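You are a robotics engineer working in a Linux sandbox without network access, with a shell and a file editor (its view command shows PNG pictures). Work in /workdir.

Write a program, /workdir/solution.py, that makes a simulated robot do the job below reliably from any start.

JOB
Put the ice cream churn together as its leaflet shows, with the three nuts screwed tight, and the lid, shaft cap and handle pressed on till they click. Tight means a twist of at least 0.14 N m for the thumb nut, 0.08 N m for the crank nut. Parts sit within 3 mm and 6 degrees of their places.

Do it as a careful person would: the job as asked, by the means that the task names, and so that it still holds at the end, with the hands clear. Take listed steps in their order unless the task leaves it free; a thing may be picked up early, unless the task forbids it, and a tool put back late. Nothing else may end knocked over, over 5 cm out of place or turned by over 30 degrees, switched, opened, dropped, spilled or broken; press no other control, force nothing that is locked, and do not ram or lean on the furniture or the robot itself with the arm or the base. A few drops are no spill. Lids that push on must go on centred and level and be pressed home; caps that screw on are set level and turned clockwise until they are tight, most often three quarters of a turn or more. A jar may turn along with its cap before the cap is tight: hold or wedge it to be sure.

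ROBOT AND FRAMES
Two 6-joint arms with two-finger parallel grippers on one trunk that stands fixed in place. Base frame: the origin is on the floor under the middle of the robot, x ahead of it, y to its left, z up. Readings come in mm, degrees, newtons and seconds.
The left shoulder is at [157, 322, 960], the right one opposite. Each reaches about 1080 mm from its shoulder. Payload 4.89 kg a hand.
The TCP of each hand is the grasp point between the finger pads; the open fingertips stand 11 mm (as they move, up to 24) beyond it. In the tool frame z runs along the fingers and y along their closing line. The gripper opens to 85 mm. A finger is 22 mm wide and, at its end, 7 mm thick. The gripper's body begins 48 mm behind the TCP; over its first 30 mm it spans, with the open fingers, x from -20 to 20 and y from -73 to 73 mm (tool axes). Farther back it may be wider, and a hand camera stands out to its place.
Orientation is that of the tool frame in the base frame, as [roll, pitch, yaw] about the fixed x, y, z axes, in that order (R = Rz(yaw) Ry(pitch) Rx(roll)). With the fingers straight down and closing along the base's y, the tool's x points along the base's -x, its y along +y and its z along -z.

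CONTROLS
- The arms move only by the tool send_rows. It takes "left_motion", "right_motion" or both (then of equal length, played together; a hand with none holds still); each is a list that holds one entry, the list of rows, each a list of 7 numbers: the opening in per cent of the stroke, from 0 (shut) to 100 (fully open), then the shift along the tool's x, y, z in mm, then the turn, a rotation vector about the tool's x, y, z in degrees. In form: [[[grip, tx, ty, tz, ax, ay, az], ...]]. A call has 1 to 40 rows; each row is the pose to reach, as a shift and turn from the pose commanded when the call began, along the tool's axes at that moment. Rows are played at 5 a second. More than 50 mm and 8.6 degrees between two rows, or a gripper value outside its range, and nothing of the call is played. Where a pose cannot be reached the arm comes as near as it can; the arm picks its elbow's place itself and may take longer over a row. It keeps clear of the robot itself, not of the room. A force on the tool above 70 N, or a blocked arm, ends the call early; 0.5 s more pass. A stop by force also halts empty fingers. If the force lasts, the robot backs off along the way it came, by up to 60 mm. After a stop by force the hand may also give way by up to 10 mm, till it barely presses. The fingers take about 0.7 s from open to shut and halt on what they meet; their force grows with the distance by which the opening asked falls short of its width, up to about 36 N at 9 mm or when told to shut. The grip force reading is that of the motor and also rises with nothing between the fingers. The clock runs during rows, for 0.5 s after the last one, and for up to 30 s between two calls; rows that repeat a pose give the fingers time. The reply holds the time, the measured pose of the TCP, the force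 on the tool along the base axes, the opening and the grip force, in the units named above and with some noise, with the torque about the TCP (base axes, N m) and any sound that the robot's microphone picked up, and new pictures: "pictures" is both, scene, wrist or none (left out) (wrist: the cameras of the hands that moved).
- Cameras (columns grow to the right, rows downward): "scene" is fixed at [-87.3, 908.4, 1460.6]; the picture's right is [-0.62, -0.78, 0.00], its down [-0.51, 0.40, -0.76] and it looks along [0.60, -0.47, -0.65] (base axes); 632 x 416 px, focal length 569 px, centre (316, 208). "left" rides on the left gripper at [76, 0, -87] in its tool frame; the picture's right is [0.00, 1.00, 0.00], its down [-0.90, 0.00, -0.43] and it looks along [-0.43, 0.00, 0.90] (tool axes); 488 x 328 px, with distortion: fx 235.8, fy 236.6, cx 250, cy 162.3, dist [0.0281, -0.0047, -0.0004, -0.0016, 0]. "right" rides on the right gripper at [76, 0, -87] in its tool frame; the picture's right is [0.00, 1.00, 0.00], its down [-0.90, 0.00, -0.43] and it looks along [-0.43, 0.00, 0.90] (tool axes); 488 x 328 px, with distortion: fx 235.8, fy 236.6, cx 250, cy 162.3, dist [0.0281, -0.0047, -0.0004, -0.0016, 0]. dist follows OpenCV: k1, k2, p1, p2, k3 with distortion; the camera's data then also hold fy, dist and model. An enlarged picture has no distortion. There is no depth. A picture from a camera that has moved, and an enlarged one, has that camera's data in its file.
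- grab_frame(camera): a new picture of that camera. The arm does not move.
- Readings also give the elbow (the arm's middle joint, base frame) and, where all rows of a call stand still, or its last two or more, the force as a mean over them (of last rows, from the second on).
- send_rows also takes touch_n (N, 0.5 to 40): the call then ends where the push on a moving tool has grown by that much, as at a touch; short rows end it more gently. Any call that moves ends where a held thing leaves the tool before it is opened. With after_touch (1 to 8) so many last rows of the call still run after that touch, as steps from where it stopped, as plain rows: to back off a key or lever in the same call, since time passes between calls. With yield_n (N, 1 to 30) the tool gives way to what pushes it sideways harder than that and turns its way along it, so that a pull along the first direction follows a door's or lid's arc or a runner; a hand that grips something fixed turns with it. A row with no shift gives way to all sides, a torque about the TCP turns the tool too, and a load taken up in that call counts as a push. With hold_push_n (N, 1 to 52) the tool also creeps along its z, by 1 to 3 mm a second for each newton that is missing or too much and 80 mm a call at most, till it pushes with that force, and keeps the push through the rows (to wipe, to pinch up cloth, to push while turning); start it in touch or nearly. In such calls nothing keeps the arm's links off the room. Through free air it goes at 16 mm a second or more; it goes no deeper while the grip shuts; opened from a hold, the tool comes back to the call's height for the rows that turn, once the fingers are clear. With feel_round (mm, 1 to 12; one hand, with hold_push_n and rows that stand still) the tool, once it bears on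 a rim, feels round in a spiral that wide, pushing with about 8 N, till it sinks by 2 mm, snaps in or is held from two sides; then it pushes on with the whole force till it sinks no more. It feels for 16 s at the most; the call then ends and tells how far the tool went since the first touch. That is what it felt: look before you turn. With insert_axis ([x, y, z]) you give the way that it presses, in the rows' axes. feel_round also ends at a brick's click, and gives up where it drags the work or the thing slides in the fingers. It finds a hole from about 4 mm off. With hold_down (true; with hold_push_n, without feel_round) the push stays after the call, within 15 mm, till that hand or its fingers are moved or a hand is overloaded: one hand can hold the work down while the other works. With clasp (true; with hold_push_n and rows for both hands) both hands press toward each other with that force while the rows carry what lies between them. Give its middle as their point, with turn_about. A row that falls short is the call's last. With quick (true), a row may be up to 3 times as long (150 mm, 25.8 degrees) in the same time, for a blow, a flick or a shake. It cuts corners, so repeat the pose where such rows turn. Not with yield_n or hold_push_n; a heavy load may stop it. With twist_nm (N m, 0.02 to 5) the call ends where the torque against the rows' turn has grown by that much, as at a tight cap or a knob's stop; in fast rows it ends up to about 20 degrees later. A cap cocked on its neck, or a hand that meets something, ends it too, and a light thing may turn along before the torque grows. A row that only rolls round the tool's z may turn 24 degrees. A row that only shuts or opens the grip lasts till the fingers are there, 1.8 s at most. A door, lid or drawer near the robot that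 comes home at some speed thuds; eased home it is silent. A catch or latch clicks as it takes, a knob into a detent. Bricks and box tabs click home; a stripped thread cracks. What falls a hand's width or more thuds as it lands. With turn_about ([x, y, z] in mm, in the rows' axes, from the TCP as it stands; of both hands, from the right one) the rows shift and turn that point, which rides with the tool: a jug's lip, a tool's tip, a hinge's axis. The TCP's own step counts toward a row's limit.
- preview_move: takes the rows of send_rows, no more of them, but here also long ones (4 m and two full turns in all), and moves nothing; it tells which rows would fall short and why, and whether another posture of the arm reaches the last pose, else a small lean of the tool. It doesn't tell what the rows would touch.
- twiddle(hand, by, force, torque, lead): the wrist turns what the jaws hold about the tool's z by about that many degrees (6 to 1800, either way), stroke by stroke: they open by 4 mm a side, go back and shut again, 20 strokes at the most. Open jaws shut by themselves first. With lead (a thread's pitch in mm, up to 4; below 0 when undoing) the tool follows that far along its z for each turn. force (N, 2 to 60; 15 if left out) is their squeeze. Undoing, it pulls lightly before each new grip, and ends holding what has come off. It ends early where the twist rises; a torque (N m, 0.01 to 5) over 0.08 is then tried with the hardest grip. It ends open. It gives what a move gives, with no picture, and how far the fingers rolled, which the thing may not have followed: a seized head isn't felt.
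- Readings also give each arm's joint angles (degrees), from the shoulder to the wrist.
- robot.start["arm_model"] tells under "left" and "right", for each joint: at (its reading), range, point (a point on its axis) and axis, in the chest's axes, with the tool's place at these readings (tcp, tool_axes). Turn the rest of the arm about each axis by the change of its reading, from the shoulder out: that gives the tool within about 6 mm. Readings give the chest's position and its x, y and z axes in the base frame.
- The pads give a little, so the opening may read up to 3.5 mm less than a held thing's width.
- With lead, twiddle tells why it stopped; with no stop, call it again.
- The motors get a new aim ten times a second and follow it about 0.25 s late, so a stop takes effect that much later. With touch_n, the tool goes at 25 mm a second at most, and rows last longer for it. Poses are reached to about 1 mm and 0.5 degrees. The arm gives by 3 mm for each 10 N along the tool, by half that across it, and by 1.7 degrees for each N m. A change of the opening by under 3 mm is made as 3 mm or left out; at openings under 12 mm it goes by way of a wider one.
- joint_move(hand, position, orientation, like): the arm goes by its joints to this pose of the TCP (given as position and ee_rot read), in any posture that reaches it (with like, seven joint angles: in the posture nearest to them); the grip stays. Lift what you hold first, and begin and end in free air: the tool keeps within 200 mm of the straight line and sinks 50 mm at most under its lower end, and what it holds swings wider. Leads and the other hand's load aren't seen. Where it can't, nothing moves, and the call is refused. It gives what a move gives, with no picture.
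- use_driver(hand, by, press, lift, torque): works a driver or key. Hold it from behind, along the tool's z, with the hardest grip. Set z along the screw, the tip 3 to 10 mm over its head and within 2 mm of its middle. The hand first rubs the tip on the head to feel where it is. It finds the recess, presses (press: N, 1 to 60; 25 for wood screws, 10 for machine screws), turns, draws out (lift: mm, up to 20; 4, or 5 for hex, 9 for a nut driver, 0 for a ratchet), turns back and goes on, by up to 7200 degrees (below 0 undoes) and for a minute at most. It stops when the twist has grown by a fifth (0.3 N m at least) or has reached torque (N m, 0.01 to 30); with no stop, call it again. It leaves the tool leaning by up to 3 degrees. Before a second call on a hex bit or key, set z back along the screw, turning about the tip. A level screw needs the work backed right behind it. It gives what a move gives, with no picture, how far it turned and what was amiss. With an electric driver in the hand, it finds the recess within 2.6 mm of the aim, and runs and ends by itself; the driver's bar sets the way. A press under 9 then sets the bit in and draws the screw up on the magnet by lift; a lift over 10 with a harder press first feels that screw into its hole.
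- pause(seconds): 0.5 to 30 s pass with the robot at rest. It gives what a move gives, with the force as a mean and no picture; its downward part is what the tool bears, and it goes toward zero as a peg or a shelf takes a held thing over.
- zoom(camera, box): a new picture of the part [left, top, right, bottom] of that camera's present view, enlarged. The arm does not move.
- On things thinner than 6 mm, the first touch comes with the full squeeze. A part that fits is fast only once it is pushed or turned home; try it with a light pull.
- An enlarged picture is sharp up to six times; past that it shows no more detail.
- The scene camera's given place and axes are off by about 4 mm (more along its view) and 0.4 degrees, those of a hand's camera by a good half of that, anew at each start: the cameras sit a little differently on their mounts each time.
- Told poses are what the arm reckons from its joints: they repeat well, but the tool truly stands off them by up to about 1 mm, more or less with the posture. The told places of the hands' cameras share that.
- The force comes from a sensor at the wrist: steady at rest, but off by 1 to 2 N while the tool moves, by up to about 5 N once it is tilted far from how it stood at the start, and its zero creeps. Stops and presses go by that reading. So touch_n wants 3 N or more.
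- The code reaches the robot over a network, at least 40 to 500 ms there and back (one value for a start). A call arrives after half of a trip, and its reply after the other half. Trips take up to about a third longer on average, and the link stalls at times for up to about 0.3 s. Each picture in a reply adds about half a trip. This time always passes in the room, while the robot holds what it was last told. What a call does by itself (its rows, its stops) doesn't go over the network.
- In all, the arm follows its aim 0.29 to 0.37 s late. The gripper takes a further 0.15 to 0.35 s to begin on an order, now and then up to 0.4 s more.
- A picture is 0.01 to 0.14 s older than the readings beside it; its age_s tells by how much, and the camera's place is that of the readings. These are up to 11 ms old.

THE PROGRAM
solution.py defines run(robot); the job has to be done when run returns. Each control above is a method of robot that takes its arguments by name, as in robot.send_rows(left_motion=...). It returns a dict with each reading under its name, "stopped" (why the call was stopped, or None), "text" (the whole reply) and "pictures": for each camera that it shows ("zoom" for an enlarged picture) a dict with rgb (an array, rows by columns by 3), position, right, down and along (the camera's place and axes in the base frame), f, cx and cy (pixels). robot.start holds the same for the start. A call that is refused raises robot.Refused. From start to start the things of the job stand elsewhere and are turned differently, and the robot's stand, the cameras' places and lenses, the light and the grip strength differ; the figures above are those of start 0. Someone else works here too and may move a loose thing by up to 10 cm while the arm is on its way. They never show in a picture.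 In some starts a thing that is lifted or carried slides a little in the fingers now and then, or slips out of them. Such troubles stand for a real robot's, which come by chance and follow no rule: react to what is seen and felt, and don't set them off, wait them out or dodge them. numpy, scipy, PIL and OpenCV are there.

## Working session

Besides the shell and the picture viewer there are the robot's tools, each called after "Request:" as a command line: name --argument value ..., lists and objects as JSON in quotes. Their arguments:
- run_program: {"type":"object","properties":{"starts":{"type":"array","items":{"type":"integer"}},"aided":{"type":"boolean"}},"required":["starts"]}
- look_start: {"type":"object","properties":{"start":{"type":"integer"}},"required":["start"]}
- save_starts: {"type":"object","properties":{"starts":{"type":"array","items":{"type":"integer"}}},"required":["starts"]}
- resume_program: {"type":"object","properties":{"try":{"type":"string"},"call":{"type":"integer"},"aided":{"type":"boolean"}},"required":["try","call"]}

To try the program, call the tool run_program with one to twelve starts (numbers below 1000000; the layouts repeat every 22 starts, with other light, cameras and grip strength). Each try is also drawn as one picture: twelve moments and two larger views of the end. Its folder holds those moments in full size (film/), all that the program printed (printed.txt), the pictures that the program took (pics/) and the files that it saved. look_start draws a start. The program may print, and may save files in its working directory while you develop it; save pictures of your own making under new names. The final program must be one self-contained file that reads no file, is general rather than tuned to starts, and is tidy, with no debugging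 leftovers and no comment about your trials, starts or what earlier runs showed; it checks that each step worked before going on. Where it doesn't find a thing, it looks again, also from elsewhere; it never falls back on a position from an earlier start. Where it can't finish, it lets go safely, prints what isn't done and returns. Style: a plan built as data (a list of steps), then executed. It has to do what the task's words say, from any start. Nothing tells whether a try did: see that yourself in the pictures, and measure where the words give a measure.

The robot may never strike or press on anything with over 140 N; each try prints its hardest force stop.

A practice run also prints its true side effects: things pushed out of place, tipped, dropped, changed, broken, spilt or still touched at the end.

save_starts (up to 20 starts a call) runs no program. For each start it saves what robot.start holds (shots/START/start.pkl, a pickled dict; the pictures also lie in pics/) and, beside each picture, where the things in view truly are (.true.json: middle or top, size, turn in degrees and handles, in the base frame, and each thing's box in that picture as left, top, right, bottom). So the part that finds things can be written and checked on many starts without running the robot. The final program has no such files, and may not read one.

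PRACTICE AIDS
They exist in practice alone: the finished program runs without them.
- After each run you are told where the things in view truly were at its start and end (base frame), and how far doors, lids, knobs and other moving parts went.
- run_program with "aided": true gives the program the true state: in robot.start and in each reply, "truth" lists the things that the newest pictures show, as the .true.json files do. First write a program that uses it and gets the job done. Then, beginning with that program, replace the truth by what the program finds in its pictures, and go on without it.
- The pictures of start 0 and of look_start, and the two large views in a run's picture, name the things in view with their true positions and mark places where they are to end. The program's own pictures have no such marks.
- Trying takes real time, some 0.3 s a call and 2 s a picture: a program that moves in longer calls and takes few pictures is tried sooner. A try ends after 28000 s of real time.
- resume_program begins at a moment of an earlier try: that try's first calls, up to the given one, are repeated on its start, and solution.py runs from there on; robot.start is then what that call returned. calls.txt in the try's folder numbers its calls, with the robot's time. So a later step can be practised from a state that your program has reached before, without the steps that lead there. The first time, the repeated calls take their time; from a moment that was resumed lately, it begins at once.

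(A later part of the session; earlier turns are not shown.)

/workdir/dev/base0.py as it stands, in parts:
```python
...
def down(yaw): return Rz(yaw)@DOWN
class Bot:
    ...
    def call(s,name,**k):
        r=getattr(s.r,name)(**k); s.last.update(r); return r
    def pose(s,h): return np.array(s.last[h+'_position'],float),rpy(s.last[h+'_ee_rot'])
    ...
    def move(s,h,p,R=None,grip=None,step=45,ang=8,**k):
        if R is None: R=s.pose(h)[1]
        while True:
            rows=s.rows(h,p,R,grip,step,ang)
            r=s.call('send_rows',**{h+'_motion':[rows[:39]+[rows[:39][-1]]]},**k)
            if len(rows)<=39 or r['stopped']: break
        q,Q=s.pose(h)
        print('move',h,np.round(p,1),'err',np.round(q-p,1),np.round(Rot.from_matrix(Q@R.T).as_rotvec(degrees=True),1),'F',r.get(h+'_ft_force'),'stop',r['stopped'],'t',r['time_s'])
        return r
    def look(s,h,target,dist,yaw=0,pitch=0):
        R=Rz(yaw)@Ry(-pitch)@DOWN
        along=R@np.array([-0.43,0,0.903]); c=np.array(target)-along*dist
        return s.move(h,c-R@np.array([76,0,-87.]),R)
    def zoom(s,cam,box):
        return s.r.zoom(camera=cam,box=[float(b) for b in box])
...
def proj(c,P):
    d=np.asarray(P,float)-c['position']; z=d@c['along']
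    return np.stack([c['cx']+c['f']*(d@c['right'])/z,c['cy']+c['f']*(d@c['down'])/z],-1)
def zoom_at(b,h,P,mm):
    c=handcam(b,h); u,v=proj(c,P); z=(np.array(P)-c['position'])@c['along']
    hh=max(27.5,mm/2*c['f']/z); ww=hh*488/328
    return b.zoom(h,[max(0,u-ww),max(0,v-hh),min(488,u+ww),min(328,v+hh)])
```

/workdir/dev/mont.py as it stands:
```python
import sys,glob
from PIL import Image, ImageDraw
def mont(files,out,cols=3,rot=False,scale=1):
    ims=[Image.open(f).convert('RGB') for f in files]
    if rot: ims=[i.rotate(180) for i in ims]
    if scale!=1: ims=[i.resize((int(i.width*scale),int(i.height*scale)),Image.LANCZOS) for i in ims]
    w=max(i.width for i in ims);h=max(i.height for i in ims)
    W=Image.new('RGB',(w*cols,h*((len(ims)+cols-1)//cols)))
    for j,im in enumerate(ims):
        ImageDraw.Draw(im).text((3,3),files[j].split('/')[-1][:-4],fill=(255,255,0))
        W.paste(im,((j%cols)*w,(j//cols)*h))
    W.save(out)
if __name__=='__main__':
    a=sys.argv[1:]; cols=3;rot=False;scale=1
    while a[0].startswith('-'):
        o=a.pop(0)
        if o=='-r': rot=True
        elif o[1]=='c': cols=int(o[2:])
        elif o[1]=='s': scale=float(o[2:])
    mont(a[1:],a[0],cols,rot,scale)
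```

```bash
cd /workdir; cat runs/008_start0/printed.txt | cut -c1-220; python3 dev/mont.py -r -s1.3 tmp/a.png $(ls runs/008_start0/pics/*right.png | tail -3)
```

```text
move left [380 600 900] err [-0.3 -0.3 -0.3] [0. 0. 0.] F [0.9, -0.2, 1.2] stop None t 1.9
cam [378.78 599.84 899.77] [ 0.1  -0.05  0.07] ['stopped', 'text', 'taken', 'pictures']
cam [378.88 599.84 899.87] [ 0.1  -0.05  0.07] ['stopped', 'text', 'taken', 'pictures']
cam [378.88 599.83 899.87] [ 0.09 -0.05  0.07] ['stopped', 'text', 'taken', 'pictures']
pause [379.7, 599.7, 899.7] [180.0, 0.0, 180.0] [-50.8, -9.6, 0.0, 136.8, 127.3, 90.0, -50.7] [1.0, -0.4, 1.2] [0.04, 0.15, 0.02]
pause [379.7, 599.7, 899.7] [180.0, 0.0, 180.0] [-50.8, -9.6, 0.0, 136.8, 127.3, 90.0, -50.7] [1.0, -0.2, 1.2] [0.01, 0.14, 0.01]
pause [379.7, 599.7, 899.7] [180.0, 0.0, 180.0] [-50.8, -9.6, 0.0, 136.8, 127.3, 90.0, -50.7] [0.9, -0.3, 1.2] [0.04, 0.13, 0.01]
time_s: 7.6
left_position: [379.7, 599.7, 899.7]
left_ee_rot: [180.0, 0.0, 180.0]
left_ft_force: [0.9, -0.3, 1.2]
left_mean force: [0.95, -0.33, 1.14]
left_moment: [0.04, 0.13, 0.01]
left_opening: 85.2
left_gripper_force: 0.0
left_joint angles: [-50.8, -9.6, 0.0, 136.8, 127.3, 90.0, -50.7]
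left_elbow: [21.2, 361.0, 1379.0]
right_position: [559.8, 32.6, 1074.7]
right_ee_rot: [-180.0, 0.1, 180.0]
right_ft_force: [0.0, 0.0, 0.1]
right_mean force: [-0.07, 0.0, 0.1]
right_moment: [-0.01, 0.0, -0.01]
right_opening: 85.2
right_gripper_force: 0.0
right_joint angles: [30.7, 23.5, 0.0, 71.3, 94.9, 90.0, 30.7]
right_elbow: [202.0, -326.8, 1349.9]
chest position: [-0.1, -0.1, 960.0]
chest axes: [[1.0, 0.0, 0.0], [0.0, 1.0, 0.0], [0.0, 0.0, 1.0]]
(0, 0, 0) [379.7, 599.7, 899.7] [180.0, 0.0, 180.0] [1.0, -0.1, 1.1]
(0, 0, 0) [379.7, 599.7, 899.7] [180.0, 0.0, 180.0] [1.0, -0.1, 1.1]
(0.3, 0, 0) [379.7, 599.7, 899.7] [180.0, 0.0, 180.0] [0.9, -0.3, 1.4]
(0.3, 0, 0) [379.7, 599.7, 899.7] [180.0, 0.0, 180.0] [0.9, -0.4, 1.0]
(0.3, 0, 0) [379.1, 600.3, 899.7] [180.0, 0.0, 180.0] [0.2, -0.4, 1.4]
(-0.3, 0, 0) [379.1, 600.3, 899.7] [180.0, 0.0, 180.0] [0.2, -0.2, 1.3]
(-0.3, 0, 0) [379.8, 599.7, 899.9] [180.0, 0.0, 180.0] [0.0, -0.4, 1.2]
(0, 0.5, 0) [379.7, 600.6, 899.8] [180.0, 0.0, 180.0] [0.4, -0.2, 1.0]
(0, 0.5, 0) [379.7, 600.6, 899.8] [180.0, 0.0, 180.0] [0.2, 0.0, 0.9]
(0, -0.5, 0) [379.7, 600.6, 899.8] [180.0, 0.0, 180.0] [0.3, 0.0, 0.9]
(0, -0.5, 0) [379.7, 600.6, 899.7] [180.0, 0.0, 180.0] [0.3, -0.3, 1.0]
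(0, 0, 10) [379.7, 600.5, 890.3] [180.0, 0.0, 180.0] [-0.8, 0.3, 0.5]
(0, 0, -10) [379.8, 600.7, 900.2] [179.9, 0.1, 180.0] [0.1, 1.1, 0.8]
(20, 0, 0) [360.4, 599.8, 900.2] [180.0, 0.1, 180.0] [0.5, 0.0, -0.1]
(-20, 0, 0) [380.3, 600.2, 899.5] [180.0, 0.0, 180.0] [-0.1, -0.3, 0.9]
(0, 20, 0) [379.5, 620.2, 899.9] [180.0, 0.0, 180.0] [-0.5, -0.6, 0.7]
(0, -20, 0) [379.6, 600.3, 899.9] [179.9, 0.0, 180.0] [-0.1, 1.5, 1.1]
real 30.52581262588501
move left [390 600 775] err [ 0.2 -0.8  0.1] [0. 0. 0.] F [0.0, 0.6, 1.0] stop None t 34.3
move left [390 600 745] err [0.3 0.3 6.1] [0. 0. 0.] F [0.0, 0.0, 1.2] stop stopped in row 27 (left hand): the force on the tool changed by as much as was asked; the commanded pose now lies on the row's line, as far alon
GRIP 100 85.2 [390.3, 600.3, 751.1] [-0.2, -0.3, 0.8] 0.0
move left [390 600 775] err [-0.4 -0.5  0.2] [0. 0. 0.] F [0.0, 0.4, 0.4] stop None t 44.8
move left [390 600 745] err [ 0.4  0.3 10.8] [0. 0. 0.] F [0.2, -0.1, 1.1] stop stopped in row 22 (left hand): the force on the tool changed by as much as was asked; the commanded pose now lies on the row's line, as far 
GRIP 85 72.4 [390.4, 600.3, 755.9] [0.0, -0.4, 0.8] 0.3
move left [390 600 775] err [-0.4 -0.6  0.1] [0. 0. 0.] F [-0.1, -0.6, 0.4] stop None t 55.0
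move left [390 600 745] err [ 0.5  0.4 16. ] [0. 0. 0.] F [-0.3, 0.0, 1.2] stop stopped in row 17 (left hand): the force on the tool changed by as much as was asked; the commanded pose now lies on the row's line, as far 
GRIP 60 51.2 [390.5, 600.4, 761.0] [-0.1, 0.1, 0.9] 0.0
move left [390 600 775] err [-0.9 -0.1  0.2] [0. 0. 0.] F [-0.1, -0.1, 0.6] stop None t 64.1
move left [390 600 745] err [ 0.1 -0.1 18.3] [0. 0. 0.] F [-0.3, 0.1, 2.2] stop stopped in row 15 (left hand): the force on the tool changed by as much as was asked; the commanded pose now lies on the row's line, as far 
GRIP 40 34.3 [390.1, 599.9, 763.3] [-0.3, 0.0, 1.7] 0.1
move left [390 600 775] err [-0.2 -0.1  0. ] [0. 0. 0.] F [0.4, -0.3, 0.3] stop None t 72.7
move left [390 600 745] err [-0.4 -0.2 19.3] [0. 0. 0.] F [0.5, -0.3, 1.3] stop stopped in row 13 (left hand): the force on the tool changed by as much as was asked; the commanded pose now lies on the row's line, as far 
GRIP 30 25.2 [389.6, 599.8, 764.3] [0.3, -0.3, 1.1] 0.1
move left [390 600 775] err [0.1 0.2 0.1] [0. 0. 0.] F [0.8, 0.7, 0.0] stop None t 80.2
move left [390 600 745] err [ 0.2  0.3 19.3] [0. 0. 0.] F [0.4, -0.2, 1.8] stop stopped in row 14 (left hand): the force on the tool changed by as much as was asked; the commanded pose now lies on the row's line, as far 
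GRIP 24 20.4 [390.2, 600.3, 764.3] [0.3, -0.4, 1.2] 0.1
move left [390 600 775] err [-0.1 -0.1 -0.2] [0. 0. 0.] F [-0.8, -0.6, 0.0] stop None t 87.9
move left [390 600 745] err [-0.3 -0.1 19.4] [0. 0. 0.] F [-0.2, 0.2, 1.0] stop stopped in row 13 (left hand): the force on the tool changed by as much as was asked; the commanded pose now lies on the row's line, as far 
GRIP 12 10.4 [389.7, 599.9, 764.4] [-0.3, 0.2, 0.9] 0.0
move left [390 600 775] err [0.2 0.  0.5] [0. 0. 0.] F [0.4, 0.1, 0.9] stop None t 95.6
move left [390 600 745] err [ 0.2 -0.1 19.2] [0. 0. 0.] F [0.3, 0.5, 1.1] stop stopped in row 15 (left hand): the force on the tool changed by as much as was asked; the commanded pose now lies on the row's line, as far a
GRIP 0 0.0 [390.2, 599.9, 764.2] [0.2, 0.4, 0.9] 26.4
real 95.22796154022217
move left [420 450 900] err [0.  0.2 0.5] [-0.   0.   0.1] F [0.1, 0.1, 0.4] stop None t 104.4
move right [ 420  150 1000] err [ 0.2  0.2 -0.1] [-0.  -0.1 -0. ] F [0.6, -0.1, 0.1] stop None t 106.6
move right [ 420  150 1050] err [ 0.3 -0.2  0.3] [-0.2 -0.  -0.2] F [0.8, -0.3, 1.0] stop None t 110.6
move left [420 450 900] err [ 0.1  0.2 -0.2] [-0.1 -0.1  0.1] F [0.0, 0.4, 0.5] stop None t 114.8
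move left [420 450 900] err [ 0.1  0.2 -0.2] [-0.1 -0.1  0.1] F [-0.1, 0.4, 0.6] stop None t 116.7
real 111.34647345542908
```

View /workdir/tmp/a.png

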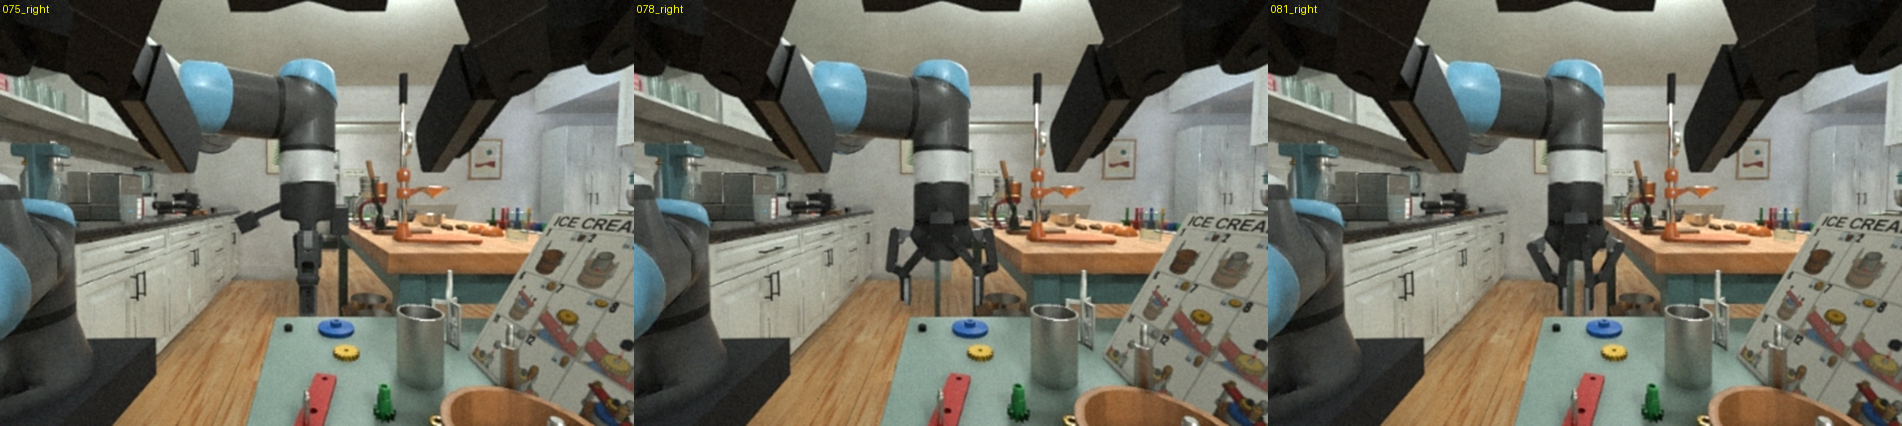

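```bash
cd /workdir
cat >> dev/base0.py <<'EOF'
def tip(w): return 24.4-(57-np.sqrt(57**2-((w-12)/2)**2))
def pct(w): return float(np.clip(w/85*100,0,100))
def short(r):
    keys=('time_s','left_','right_','chest')
    return ' | '.join(l for l in r['text'].split('\n') if not l.startswith(keys))
def state(b,r,tag,h='left'):
    print(tag,'t',r['time_s'],'p',r[h+'_position'],r[h+'_ee_rot'],'F',r[h+'_ft_force'],'M',r[h+'_moment'],'open',r[h+'_opening'],r[h+'_gripper_force'],'::',short(r))
def show(b,*names):
    r=b.r.grab_frame(camera='scene')
    for t in r['truth']:
        if t['name'] in names: print('   T',t['name'],t['centre'],t['yaw'],t['tilt'],t['foot_top_z'])
def setgrip(b,h,g):
    b.grip[h]=g; r=b.call('send_rows',**{h+'_motion':[[[g,0,0,0,0,0,0]]]}); state(b,r,'grip',h); return r
def fine(b,h,p,R=None):
    for i in range(3):
        b.move(h,p,R)
        if np.linalg.norm((b.pose(h)[0]-p)[:2])<0.45: break
def pick(b,h,xy,ztip,w,yaw,open_w,safe=960):
    p,R=b.pose(h); b.move(h,[p[0],p[1],max(p[2],safe)])
    b.move(h,[xy[0],xy[1],safe],down(yaw),grip=pct(open_w))
    b.move(h,[xy[0],xy[1],ztip+tip(w)],down(yaw))
    setgrip(b,h,0)
    r=b.move(h,[xy[0],xy[1],safe],down(yaw)); state(b,r,'lifted',h)
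def push(b,h,n,rows=5,**k):
    r=b.call('send_rows',**{h+'_motion':[[[b.grip[h],0,0,0,0,0,0]]*rows]},hold_push_n=n,**k); state(b,r,'push',h); return r
def touch(b,h,dz,n=5,step=2):
    rows=[[b.grip[h],0,0,float(z),0,0,0] for z in np.linspace(0,dz,int(dz/step)+1)[1:]]
    r=b.call('send_rows',**{h+'_motion':[rows]},touch_n=n); state(b,r,'touch',h); return r
def side(b,P,mm):
    c=b.r.grab_frame(camera='right')['pictures']['right']; u,v=proj(c,P); z=(np.array(P)-c['position'])@c['along']
    hh=max(27.5,mm/2*c['f']/z); ww=hh*488/328
    return b.zoom('right',[max(0,u-ww),max(0,v-hh),min(488,u+ww),min(328,v+hh)])
EOF
cat > dev/e1.py <<'EOF'
def run(robot):
    b=Bot(robot); h='left'
    C=np.array([596,285.]); u=np.array([np.cos(np.radians(65)),np.sin(np.radians(65))])
    b.look('right',[596,285,870],400,yaw=60,pitch=45)
    pick(b,h,[602,532],848-18,72,65,85,safe=990)
    b.move(h,[*C,990]); fine(b,h,np.array([*C,875]))
    touch(b,h,40); side(b,[*C,850],160); push(b,h,15); show(b,'churn canister','churn tub')
    setgrip(b,h,100); show(b,'churn canister','churn tub')
    b.move(h,[*C,1030]); zoom_at(b,h,[*C,850],160)
    pick(b,h,[703.5,650],889-22,10,12,35,safe=1040)
    b.move(h,[*C,1040],down(65)); fine(b,h,np.array([*C,1025])); side(b,[*C,870],100)
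    touch(b,h,110,step=4); touch(b,h,30); push(b,h,8);  show(b,'churn canister','churn tub','churn dasher')
    setgrip(b,h,40); show(b,'churn canister','churn tub','churn dasher')
    b.move(h,[*C,1000]); side(b,[*C,870],100)
    b.look(h,[*C,850],260,yaw=0,pitch=-25.6); zoom_at(b,h,[*C,850],160)
    pick(b,h,[482,711],763-10,26,65,45,safe=970)
    b.move(h,[*C,970]); fine(b,h,np.array([*C,945])); side(b,[*C,890],100)
    touch(b,h,70); side(b,[*C,870],100); push(b,h,40,feel_round=3); show(b,'churn canister','churn tub','churn dasher','canister lid')
    setgrip(b,h,50); b.move(h,[*C,1000]); side(b,[*C,870],100);  show(b,'churn canister','churn tub','churn dasher','canister lid')
EOF
cat dev/base0.py dev/e1.py > solution.py
```

```text
(no output)
```

Request:
run_program --starts '[0]' --aided true

```text
start 0: the program ran to its end; ended at 113 s after 59 calls; force stops 0; side effects: none; picture: runs/009_start0/film.png
truly, at the start (base frame, mm): churn tub middle [596.0, 285.0, 820.0], turned -115.0 degrees; churn canister middle [602.0, 532.0, 794.0], turned 4.0 degrees; churn dasher middle [705.0, 643.0, 814.0], turned 12.0 degrees; gear bridge middle [426.0, 439.0, 770.0], turned -105.0 degrees; large gear middle [491.0, 603.0, 745.0], turned -76.0 degrees; small gear middle [522.0, 443.0, 760.0], turned -133.0 degrees; churn crank middle [405.0, 94.0, 753.0], turned -148.0 degrees; canister lid middle [482.0, 711.0, 751.0], turned 81.0 degrees; thumb nut middle [675.0, 739.0, 747.0], turned 8.0 degrees; thumb nut middle [582.0, 416.0, 747.0], turned 84.0 degrees; shaft cap middle [376.0, 713.0, 747.0], turned -59.0 degrees; crank nut middle [558.0, 118.0, 748.0], turned 1.0 degrees; crank handle middle [463.0, 212.0, 752.0], turned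 -45.0 degrees
truly, at the end (base frame, mm): churn tub middle [607.0, 289.0, 820.0], turned -127.0 degrees; churn canister middle [607.0, 290.0, 806.0], turned -3.0 degrees; churn dasher middle [700.0, 317.0, 764.0], turned 180.0 degrees; gear bridge middle [426.0, 439.0, 770.0], turned -105.0 degrees; large gear middle [491.0, 603.0, 745.0], turned -76.0 degrees; small gear middle [522.0, 443.0, 760.0], turned -133.0 degrees; churn crank middle [405.0, 94.0, 753.0], turned -148.0 degrees; canister lid middle [598.0, 283.0, 869.0], turned 81.0 degrees; thumb nut middle [675.0, 739.0, 747.0], turned 8.0 degrees; thumb nut middle [582.0, 416.0, 747.0], turned 84.0 degrees; shaft cap middle [376.0, 713.0, 747.0], turned -59.0 degrees; crank nut middle [558.0, 118.0, 748.0], turned 1.0 degrees; crank handle middle [463.0, 212.0, 752.0], turned -45.0 degrees; churn leaflet middle [806.0, 385.0, 873.0], turned -90.0 degrees
truly, parts that move: press lever turns from -85 (shut) to 13 (open) degrees: -85 at the start, -85 to -85 on the way, -85 at the end
284.4 998.9] err [0.  0.2 0. ] [ 0.  -0.   0.1] F [-1.0, -0.1, 0.7] stop None t 63.4
move left [482 711 970] err [1.4 0.4 0.2] [-0.  -0.3 -0.3] F [0.3, 0.1, 0.7] stop None t 66.9
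move left [482. 711. 777.] err [-0.4  0.1 -0.4] [0.3 0.2 0. ] F [0.1, 0.2, 1.3] stop None t 69.2
grip t 71.1 p [481.7, 711.1, 776.7] [179.7, 0.2, -115.0] F [0.0, 0.2, 1.5] M [-0.06, 0.0, 0.0] open 25.2 35.7 :: left joints allow a turn about the tool's z of: [190.0, -160.0]
move left [482 711 970] err [-0.6  0.7  0.1] [-0.2 -0.   0.1] F [-0.1, -0.3, -0.4] stop None t 73.3
lifted t 73.3 p [481.4, 711.7, 970.1] [-179.9, -0.2, -114.9] F [-0.1, -0.3, -0.4] M [0.05, -0.01, -0.01] open 25.2 36.2 :: left joints allow a turn about the tool's z of: [190.0, -160.0]
move left [596. 285. 970.] err [ 0.6  0.  -0.1] [-0.  -0.1 -0.1] F [0.0, 0.6, 0.6] stop None t 76.7
move left [596. 285. 945.] err [-0.4  0.6  0.1] [0. 0. 0.] F [0.1, -0.6, 1.2] stop None t 78.1
move left [596. 285. 945.] err [ 0.6 -0.2 -0.2] [0. 0. 0.] F [-0.1, -0.5, 0.8] stop None t 79.6
move left [596. 285. 945.] err [ 0.6 -0.1 -0.1] [0. 0. 0.] F [0.0, -0.5, 0.9] stop None t 81.0
touch t 88.4 p [596.0, 284.6, 896.6] [-179.9, -0.2, -114.9] F [-0.4, -0.1, 1.5] M [0.04, -0.05, 0.04] open 25.2 35.8 :: left joints allow a turn about the tool's z of: [240.0, -110.0] | stopped in row 27 (left hand): the force on the tool changed by as much as was asked; the commanded pose now lies on the row's line, as far along as the tool got
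push t 107.1 p [595.5, 281.7, 893.2] [-175.6, 5.1, -115.1] F [-2.4, 0.1, 7.8] M [-0.01, 0.02, 0.02] open 25.2 35.9 :: left joints allow a turn about the tool's z of: [240.0, -100.0] | the left tool went since the first touch: [-0.6, -2.7, -3.3]
   T churn tub [607.0, 289.0, 820.0] -127.0 0 [740.0, 900.0]
   T churn canister [607.0, 290.0, 806.0] -3.0 0 [752.0, 860.0]
   T churn dasher [700.0, 317.0, 764.0] 180.0 90 [731.0, 797.0]
   T canister lid [598.0, 283.0, 869.0] 81.0 10 [848.0, 890.0]
grip t 109.7 p [595.6, 281.7, 893.1] [-175.6, 5.1, -115.1] F [-0.1, 0.3, 1.4] M [-0.06, 0.0, 0.0] open 42.3 0.1 :: left joints allow a turn about the tool's z of: [240.0, -100.0]
move left [ 596.  285. 1000.] err [ 0.  -0.4 -2.3] [0. 0. 0.] F [0.4, 0.2, 0.4] stop None t 111.5
   T churn tub [607.0, 289.0, 820.0] -127.0 0 [740.0, 900.0]
   T churn canister [607.0, 290.0, 806.0] -3.0 0 [752.0, 860.0]
   T churn dasher [700.0, 317.0, 764.0] 180.0 90 [731.0, 797.0]
   T canister lid [598.0, 283.0, 869.0] 81.0 10 [848.0, 890.0]
```

```bash
cd /workdir; D=$(ls -d runs/* | tail -1); grep -v ^move $D/printed.txt | cut -c1-420; tail -1 $D/calls.txt; python3 dev/mont.py -r -c4 tmp/a.png $(ls $D/pics/*zoom.png)
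```

```text
grip t 11.9 p [601.5, 531.9, 846.1] [180.0, 0.0, -114.9] F [-0.9, 0.5, 1.2] M [-0.02, -0.15, 0.0] open 72.1 35.3 :: left joints allow a turn about the tool's z of: [210.0, -130.0]
lifted t 14.0 p [601.9, 532.2, 989.5] [180.0, 0.0, -114.9] F [0.4, -0.4, -1.7] M [0.05, 0.06, -0.01] open 72.1 35.3 :: left joints allow a turn about the tool's z of: [210.0, -130.0]
touch t 21.8 p [596.6, 285.0, 868.3] [180.0, 0.0, -114.9] F [0.1, -0.5, 1.3] M [0.04, -0.1, 0.0] open 72.1 35.9 :: left joints allow a turn about the tool's z of: [240.0, -110.0] | stopped in row 7 (left hand): the force on the tool changed by as much as was asked; the commanded pose now lies on the row's line, as far along as the tool got
push t 24.9 p [598.0, 285.0, 867.8] [179.7, 0.0, -114.9] F [0.7, -1.0, 14.3] M [0.1, 0.22, 0.01] open 72.1 35.4 :: left joints allow a turn about the tool's z of: [240.0, -110.0]
   T churn tub [607.0, 289.0, 820.0] -127.0 0 [740.0, 900.0]
   T churn canister [600.0, 291.0, 817.0] 4.0 6 [758.0, 876.0]
grip t 27.8 p [598.1, 284.9, 867.8] [179.7, 0.1, -114.9] F [0.0, -0.4, 1.1] M [0.01, -0.05, -0.01] open 85.2 0.3 :: left joints allow a turn about the tool's z of: [240.0, -110.0]
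   T churn tub [607.0, 289.0, 820.0] -127.0 0 [740.0, 900.0]
   T churn canister [604.0, 290.0, 814.0] -2.0 4 [756.0, 871.0]
grip t 39.5 p [703.8, 650.7, 892.1] [179.5, 0.1, -168.0] F [0.1, 0.1, 0.8] M [-0.04, 0.01, 0.01] open 10.0 35.7 :: left joints allow a turn about the tool's z of: [150.0, -190.0]
lifted t 41.7 p [703.3, 650.6, 1039.4] [-179.8, 0.0, -168.0] F [-0.1, 0.0, 0.2] M [-0.01, -0.01, -0.01] open 10.0 36.2 :: left joints allow a turn about the tool's z of: [150.0, -190.0]
touch t 49.2 p [596.9, 285.6, 1011.1] [-179.9, 0.0, -115.0] F [0.1, -0.1, 0.3] M [0.02, 0.01, 0.0] open 10.0 36.2 :: left joints allow a turn about the tool's z of: [240.0, -110.0] | stopped in row 6 (left hand): the force on the tool changed by as much as was asked; the commanded pose now lies on the row's line, as far along as the tool got
touch t 50.8 p [596.5, 286.2, 1010.2] [-180.0, 0.0, -115.0] F [0.0, 0.3, 1.8] M [-0.02, 0.04, -0.01] open 10.0 36.1 :: left joints allow a turn about the tool's z of: [240.0, -110.0] | stopped in row 4 (left hand): the force on the tool changed by as much as was asked; the commanded pose now lies on the row's line, as far along as the tool got
push t 52.8 p [596.8, 286.3, 1010.1] [-180.0, -0.1, -115.0] F [0.1, 0.7, 7.7] M [-0.05, 0.16, -0.02] open 10.0 36.8 :: left joints allow a turn about the tool's z of: [240.0, -110.0]
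   T churn tub [607.0, 289.0, 820.0] -127.0 0 [740.0, 900.0]
   T churn canister [607.0, 289.0, 806.0] -4.0 0 [752.0, 860.0]
   T churn dasher [600.0, 278.0, 933.0] 64.0 6 [856.0, 1010.0]
grip t 55.4 p [596.9, 286.4, 1010.1] [-180.0, -0.1, -115.0] F [0.3, 0.0, 1.0] M [-0.01, 0.05, 0.0] open 33.7 0.0 :: left joints allow a turn about the tool's z of: [240.0, -110.0]
   T churn tub [607.0, 289.0, 820.0] -127.0 0 [740.0, 900.0]
   T churn canister [607.0, 289.0, 806.0] -4.0 0 [752.0, 860.0]
   T churn dasher [700.0, 317.0, 764.0] -180.0 90 [731.0, 797.0]
grip t 71.1 p [481.7, 711.1, 776.7] [179.7, 0.2, -115.0] F [0.0, 0.2, 1.5] M [-0.06, 0.0, 0.0] open 25.2 35.7 :: left joints allow a turn about the tool's z of: [190.0, -160.0]
lifted t 73.3 p [481.4, 711.7, 970.1] [-179.9, -0.2, -114.9] F [-0.1, -0.3, -0.4] M [0.05, -0.01, -0.01] open 25.2 36.2 :: left joints allow a turn about the tool's z of: [190.0, -160.0]
touch t 88.4 p [596.0, 284.6, 896.6] [-179.9, -0.2, -114.9] F [-0.4, -0.1, 1.5] M [0.04, -0.05, 0.04] open 25.2 35.8 :: left joints allow a turn about the tool's z of: [240.0, -110.0] | stopped in row 27 (left hand): the force on the tool changed by as much as was asked; the commanded pose now lies on the row's line, as far along as the tool got
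push t 107.1 p [595.5, 281.7, 893.2] [-175.6, 5.1, -115.1] F [-2.4, 0.1, 7.8] M [-0.01, 0.02, 0.02] open 25.2 35.9 :: left joints allow a turn about the tool's z of: [240.0, -100.0] | the left tool went since the first touch: [-0.6, -2.7, -3.3]
   T churn tub [607.0, 289.0, 820.0] -127.0 0 [740.0, 900.0]
   T churn canister [607.0, 290.0, 806.0] -3.0 0 [752.0, 860.0]
   T churn dasher [700.0, 317.0, 764.0] 180.0 90 [731.0, 797.0]
   T canister lid [598.0, 283.0, 869.0] 81.0 10 [848.0, 890.0]
grip t 109.7 p [595.6, 281.7, 893.1] [-175.6, 5.1, -115.1] F [-0.1, 0.3, 1.4] M [-0.06, 0.0, 0.0] open 42.3 0.1 :: left joints allow a turn about the tool's z of: [240.0, -100.0]
   T churn tub [607.0, 289.0, 820.0] -127.0 0 [740.0, 900.0]
   T churn canister [607.0, 290.0, 806.0] -3.0 0 [752.0, 860.0]
   T churn dasher [700.0, 317.0, 764.0] 180.0 90 [731.0, 797.0]
   T canister lid [598.0, 283.0, 869.0] 81.0 10 [848.0, 890.0]
59 112.9 s grab_frame
```

View /workdir/tmp/a.png

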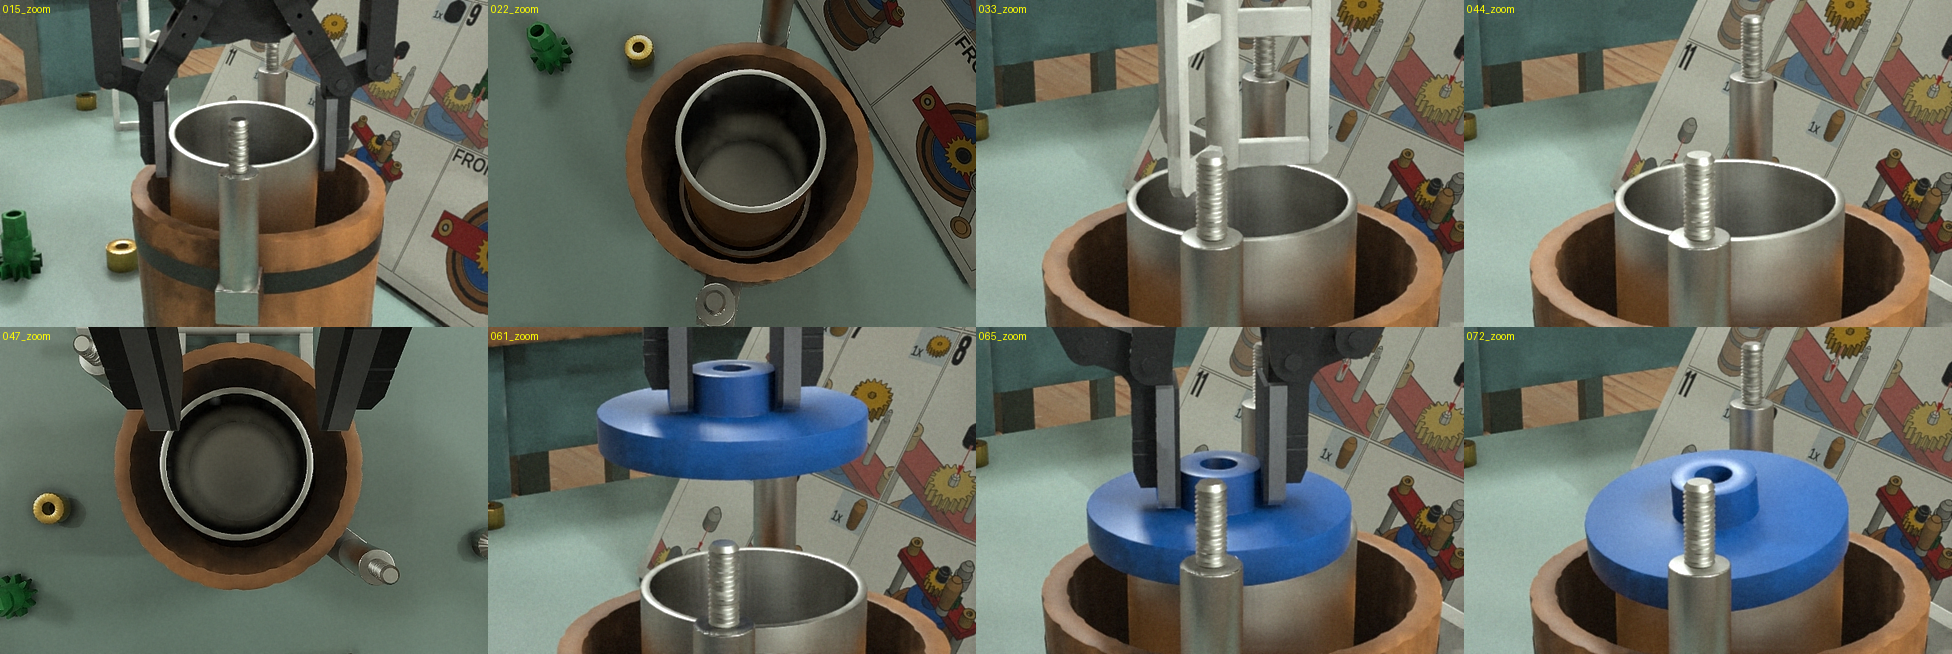

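```bash
cd /workdir; python3 - <<'EOF'
s=open('dev/base0.py').read()
s=s.replace("        print('move',h,np.round(p,1),'err',np.round(q-p,1),np.round(Rot.from_matrix(Q@R.T).as_rotvec(degrees=True),1),'F',r.get(h+'_ft_force'),'stop',r['stopped'],'t',r['time_s'])","        if r['stopped'] or np.linalg.norm(q-p)>2.5: print('MOVE',h,np.round(p,1),'err',np.round(q-p,1),r['stopped'])")
s=s.replace("keys=('time_s','left_','right_','chest')","keys=('time_s','left_','right_','chest','left joints allow','right joints allow')")
s=s.replace("if not l.startswith(keys))","if not l.startswith(keys)).replace(\"the force on the tool changed by as much as was asked; the commanded pose now lies on the row's line, as far along as the tool got\",'touch')")
s=s.replace("    print(tag,'t'","    print('#',robotcalls(b),tag,'t'")
s=s.replace("; state(b,r,'lifted',h)","")
s+='''
def robotcalls(b): return getattr(b.r,'_n','')
def done():
    print('.\\n'*400)
'''
s=s.replace("print('.\\n'*400)","print('.'*3000)")
open('dev/base0.py','w').write(s)
s=open('dev/e1.py').read()
s=s.replace("safe=990","safe=1030").replace("b.move(h,[*C,990])","b.move(h,[*C,1030])").replace("safe=1040","safe=1070").replace("[*C,1040]","[*C,1070]")
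s=s.replace("'churn canister','churn tub','churn dasher','canister lid'","'churn dasher','canister lid'").replace("'churn canister','churn tub','churn dasher'","'churn dasher'")
s=s.replace("push(b,h,40,feel_round=3)","push(b,h,10);push(b,h,45,rows=15)")
open('dev/e1.py','w').write(s)
EOF
cat dev/base0.py dev/e1.py > solution.py
```

```text
(no output)
```

Request:
run_program --starts '[0]' --aided true

```text
start 0: the program ran to its end; ended at 113 s after 62 calls; force stops 0; side effects: none; picture: runs/010_start0/film.png
truly, at the start (base frame, mm): churn tub middle [596.0, 285.0, 820.0], turned -115.0 degrees; churn canister middle [602.0, 532.0, 794.0], turned 4.0 degrees; churn dasher middle [705.0, 643.0, 814.0], turned 12.0 degrees; gear bridge middle [426.0, 439.0, 770.0], turned -105.0 degrees; large gear middle [491.0, 603.0, 745.0], turned -76.0 degrees; small gear middle [522.0, 443.0, 760.0], turned -133.0 degrees; churn crank middle [405.0, 94.0, 753.0], turned -148.0 degrees; canister lid middle [482.0, 711.0, 751.0], turned 81.0 degrees; thumb nut middle [675.0, 739.0, 747.0], turned 8.0 degrees; thumb nut middle [582.0, 416.0, 747.0], turned 84.0 degrees; shaft cap middle [376.0, 713.0, 747.0], turned -59.0 degrees; crank nut middle [558.0, 118.0, 748.0], turned 1.0 degrees; crank handle middle [463.0, 212.0, 752.0], turned -45.0 degrees
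truly, at the end (base frame, mm): churn tub middle [596.0, 285.0, 820.0], turned -115.0 degrees; churn canister middle [597.0, 284.0, 806.0], turned 5.0 degrees; churn dasher middle [603.0, 282.0, 830.0], turned 64.0 degrees; gear bridge middle [426.0, 439.0, 770.0], turned -105.0 degrees; large gear middle [491.0, 603.0, 745.0], turned -76.0 degrees; small gear middle [522.0, 443.0, 760.0], turned -133.0 degrees; churn crank middle [405.0, 94.0, 753.0], turned -148.0 degrees; canister lid middle [597.0, 284.0, 864.0], turned 81.0 degrees; thumb nut middle [675.0, 739.0, 747.0], turned 8.0 degrees; thumb nut middle [582.0, 416.0, 747.0], turned 84.0 degrees; shaft cap middle [376.0, 713.0, 747.0], turned -59.0 degrees; crank nut middle [558.0, 118.0, 748.0], turned 1.0 degrees; crank handle middle [463.0, 212.0, 752.0], turned -45.0 degrees; churn leaflet middle [806.0, 385.0, 873.0], turned -90.0 degrees
truly, parts that move: press lever turns from -85 (shut) to 13 (open) degrees: -85 at the start, -85 to -85 on the way, -85 at the end
4, -0.08, 0.02] open 72.1 35.4 :: 
# 11 touch t 23.6 p [596.0, 284.6, 858.1] [-180.0, 0.0, -114.8] F [0.0, 0.2, 0.3] M [-0.05, -0.1, 0.02] open 72.1 35.8 :: stopped in row 12 (left hand): touch
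# 14 push t 26.7 p [596.0, 284.6, 857.9] [-180.0, 0.1, -114.8] F [-2.2, 0.5, 11.6] M [0.04, 0.17, 0.0] open 72.1 35.9 :: 
   T churn tub [596.0, 285.0, 820.0] -115.0 0 [740.0, 900.0]
   T churn canister [596.0, 284.0, 806.0] 4.0 0 [752.0, 860.0]
# 16 grip t 29.7 p [596.0, 284.6, 857.8] [-180.0, 0.1, -114.8] F [-0.3, 0.2, 0.6] M [-0.03, -0.04, 0.02] open 85.2 0.0 :: 
   T churn tub [596.0, 285.0, 820.0] -115.0 0 [740.0, 900.0]
   T churn canister [596.0, 284.0, 806.0] 4.0 0 [752.0, 860.0]
MOVE left [ 596.  285. 1030.] err [-0.1  0.8 -5.7] None
# 23 grip t 41.2 p [703.0, 649.6, 892.1] [-179.9, 0.1, -167.6] F [0.0, -0.6, 1.4] M [0.08, -0.01, 0.02] open 10.0 35.2 :: 
# 31 touch t 58.2 p [595.8, 285.2, 915.2] [-179.8, -0.1, -115.3] F [-0.2, -0.5, 0.9] M [0.07, -0.04, 0.02] open 10.0 36.1 :: 
# 32 touch t 60.5 p [595.4, 284.9, 907.5] [-179.8, -0.1, -115.3] F [-0.1, -0.4, 1.8] M [0.08, -0.06, 0.01] open 10.0 36.2 :: stopped in row 7 (left hand): touch
# 33 push t 62.5 p [595.6, 284.7, 907.5] [-179.8, -0.1, -115.2] F [-0.7, -0.4, 6.0] M [0.12, 0.06, 0.01] open 10.0 35.5 :: 
   T churn dasher [602.0, 281.0, 831.0] 64.0 0 [756.0, 905.0]
# 35 grip t 65.3 p [595.6, 284.8, 907.5] [-179.8, -0.1, -115.3] F [-0.2, -0.4, 1.2] M [0.05, -0.03, 0.0] open 34.3 0.0 :: 
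   T churn dasher [602.0, 281.0, 830.0] 64.0 0 [756.0, 905.0]
# 45 grip t 81.2 p [480.9, 711.0, 777.0] [179.6, 0.2, -115.2] F [-0.4, -0.1, 1.4] M [0.01, -0.06, 0.01] open 25.2 35.5 :: 
# 53 touch t 98.7 p [596.4, 284.6, 891.3] [-179.9, -0.1, -114.8] F [-0.6, -1.0, 2.3] M [0.09, -0.02, 0.01] open 25.2 35.3 :: stopped in row 30 (left hand): touch
# 56 push t 101.8 p [596.2, 284.7, 891.1] [-179.8, 0.0, -114.8] F [-0.3, -1.6, 7.8] M [0.07, 0.02, 0.01] open 25.2 35.9 :: 
# 57 push t 105.9 p [597.0, 284.2, 888.2] [-179.9, 0.0, -114.8] F [-7.4, -1.1, 44.1] M [0.08, 0.45, 0.02] open 25.2 35.6 :: heard: snap
   T churn dasher [603.0, 282.0, 830.0] 64.0 0 [756.0, 905.0]
   T canister lid [597.0, 284.0, 864.0] 81.0 0 [853.0, 876.0]
# 59 grip t 109.0 p [597.1, 284.7, 888.4] [180.0, -0.2, -114.8] F [-0.1, -0.1, 0.5] M [0.01, -0.02, 0.01] open 42.3 0.0 :: 
MOVE left [ 596.  285. 1000.] err [ -1.3   0.5 -19.4] None
   T churn dasher [603.0, 282.0, 830.0] 64.0 0 [756.0, 905.0]
   T canister lid [597.0, 284.0, 864.0] 81.0 0 [853.0, 876.0]
```

```bash
cd /workdir; D=$(ls -d runs/* | tail -1); head -c -1900 $D/printed.txt | cut -c1-420; tail -1 $D/calls.txt; python3 dev/mont.py -r -c4 tmp/a.png $(ls $D/pics/*zoom.png)
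```

```text
# 6 grip t 12.2 p [602.6, 532.9, 846.1] [-180.0, 0.4, -115.3] F [-0.9, -0.2, 1.5] M [0.04, -0.08, 0.02] open 72.1 35.4 :: 
# 11 touch t 23.6 p [596.0, 284.6, 858.1] [-180.0, 0.0, -114.8] F [0.0, 0.2, 0.3] M [-0.05, -0.1, 0.02] open 72.1 35.8 :: stopped in row 12 (left hand): touch
# 14 push t 26.7 p [596.0, 284.6, 857.9] [-180.0, 0.1, -114.8] F [-2.2, 0.5, 11.6] M [0.04, 0.17, 0.0] open 72.1 35.9 :: 
   T churn tub [596.0, 285.0, 820.0] -115.0 0 [740.0, 900.0]
   T churn canister [596.0, 284.0, 806.0] 4.0 0 [752.0, 860.0]
# 16 grip t 29.7 p [596.0, 284.6, 857.8] [-180.0, 0.1, -114.8] F [-0.3, 0.2, 0.6] M [-0.03, -0.04, 0.02] open 85.2 0.0 :: 
   T churn tub [596.0, 285.0, 820.0] 
62 112.3 s grab_frame
```

View /workdir/tmp/a.png

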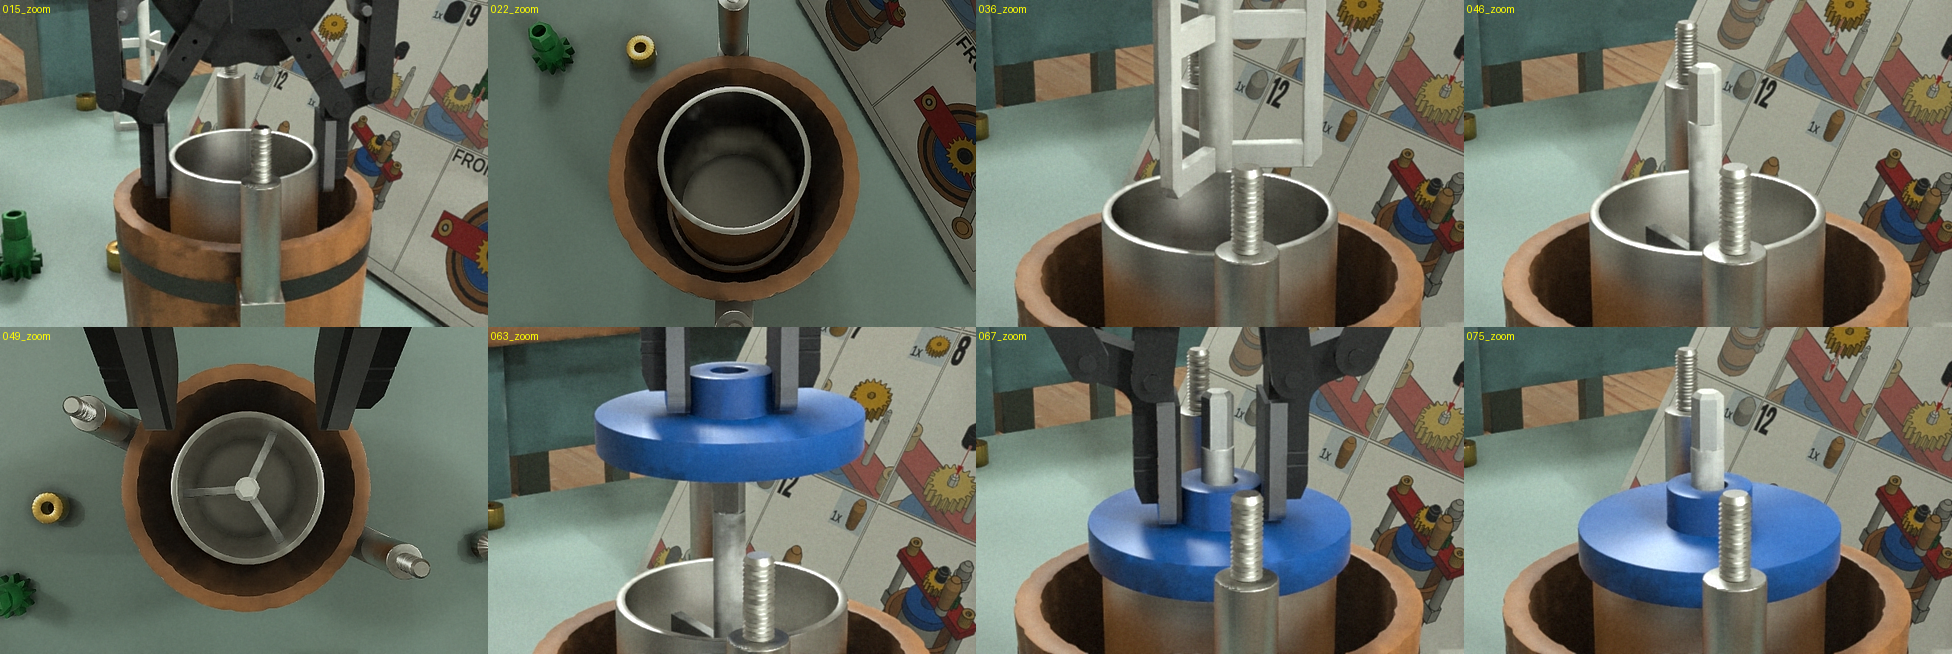

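```bash
cd /workdir; cat > dev/e1.py <<'EOF'
def run(robot):
    b=Bot(robot); h='left'; b.last.update(robot.pause(seconds=0.5)); b.grip[h]=50
    C=np.array([596,285.]); u=np.array([np.cos(np.radians(65)),np.sin(np.radians(65))])
    pick(b,h,[426,439],741.5,34,75,55,safe=960)
    b.move(h,[*C,960],down(65)); fine(b,h,np.array([*C,935])); side(b,[*C,900],160); zoom_at(b,h,[*C,910],100)
    touch(b,h,40); side(b,[*C,890],160); push(b,h,10); show(b,'gear bridge','churn tub')
    setgrip(b,h,60); b.move(h,[*C,1000]); show(b,'gear bridge')
    P=C+76*u
    pick(b,h,[582,416],744,21,-20,40,safe=960)
    b.move(h,[*P,960],down(-20)); fine(b,h,np.array([*P,928])); side(b,[*P,900],60); zoom_at(b,h,[*P,905],50)
    touch(b,h,20,step=1); side(b,[*P,900],60);show(b,'thumb nut'); push(b,h,5)
    r=b.call('twiddle',hand=h,by=720,force=15,torque=0.2,lead=1.25); state(b,r,'twiddle'); show(b,'thumb nut');side(b,[*P,900],60)
    r=b.call('twiddle',hand=h,by=1800,force=15,torque=0.2,lead=1.25); state(b,r,'twiddle'); show(b,'thumb nut','churn tub');side(b,[*P,900],60)
EOF
cat dev/base0.py dev/e1.py > solution.py
```

```text
(no output)
```

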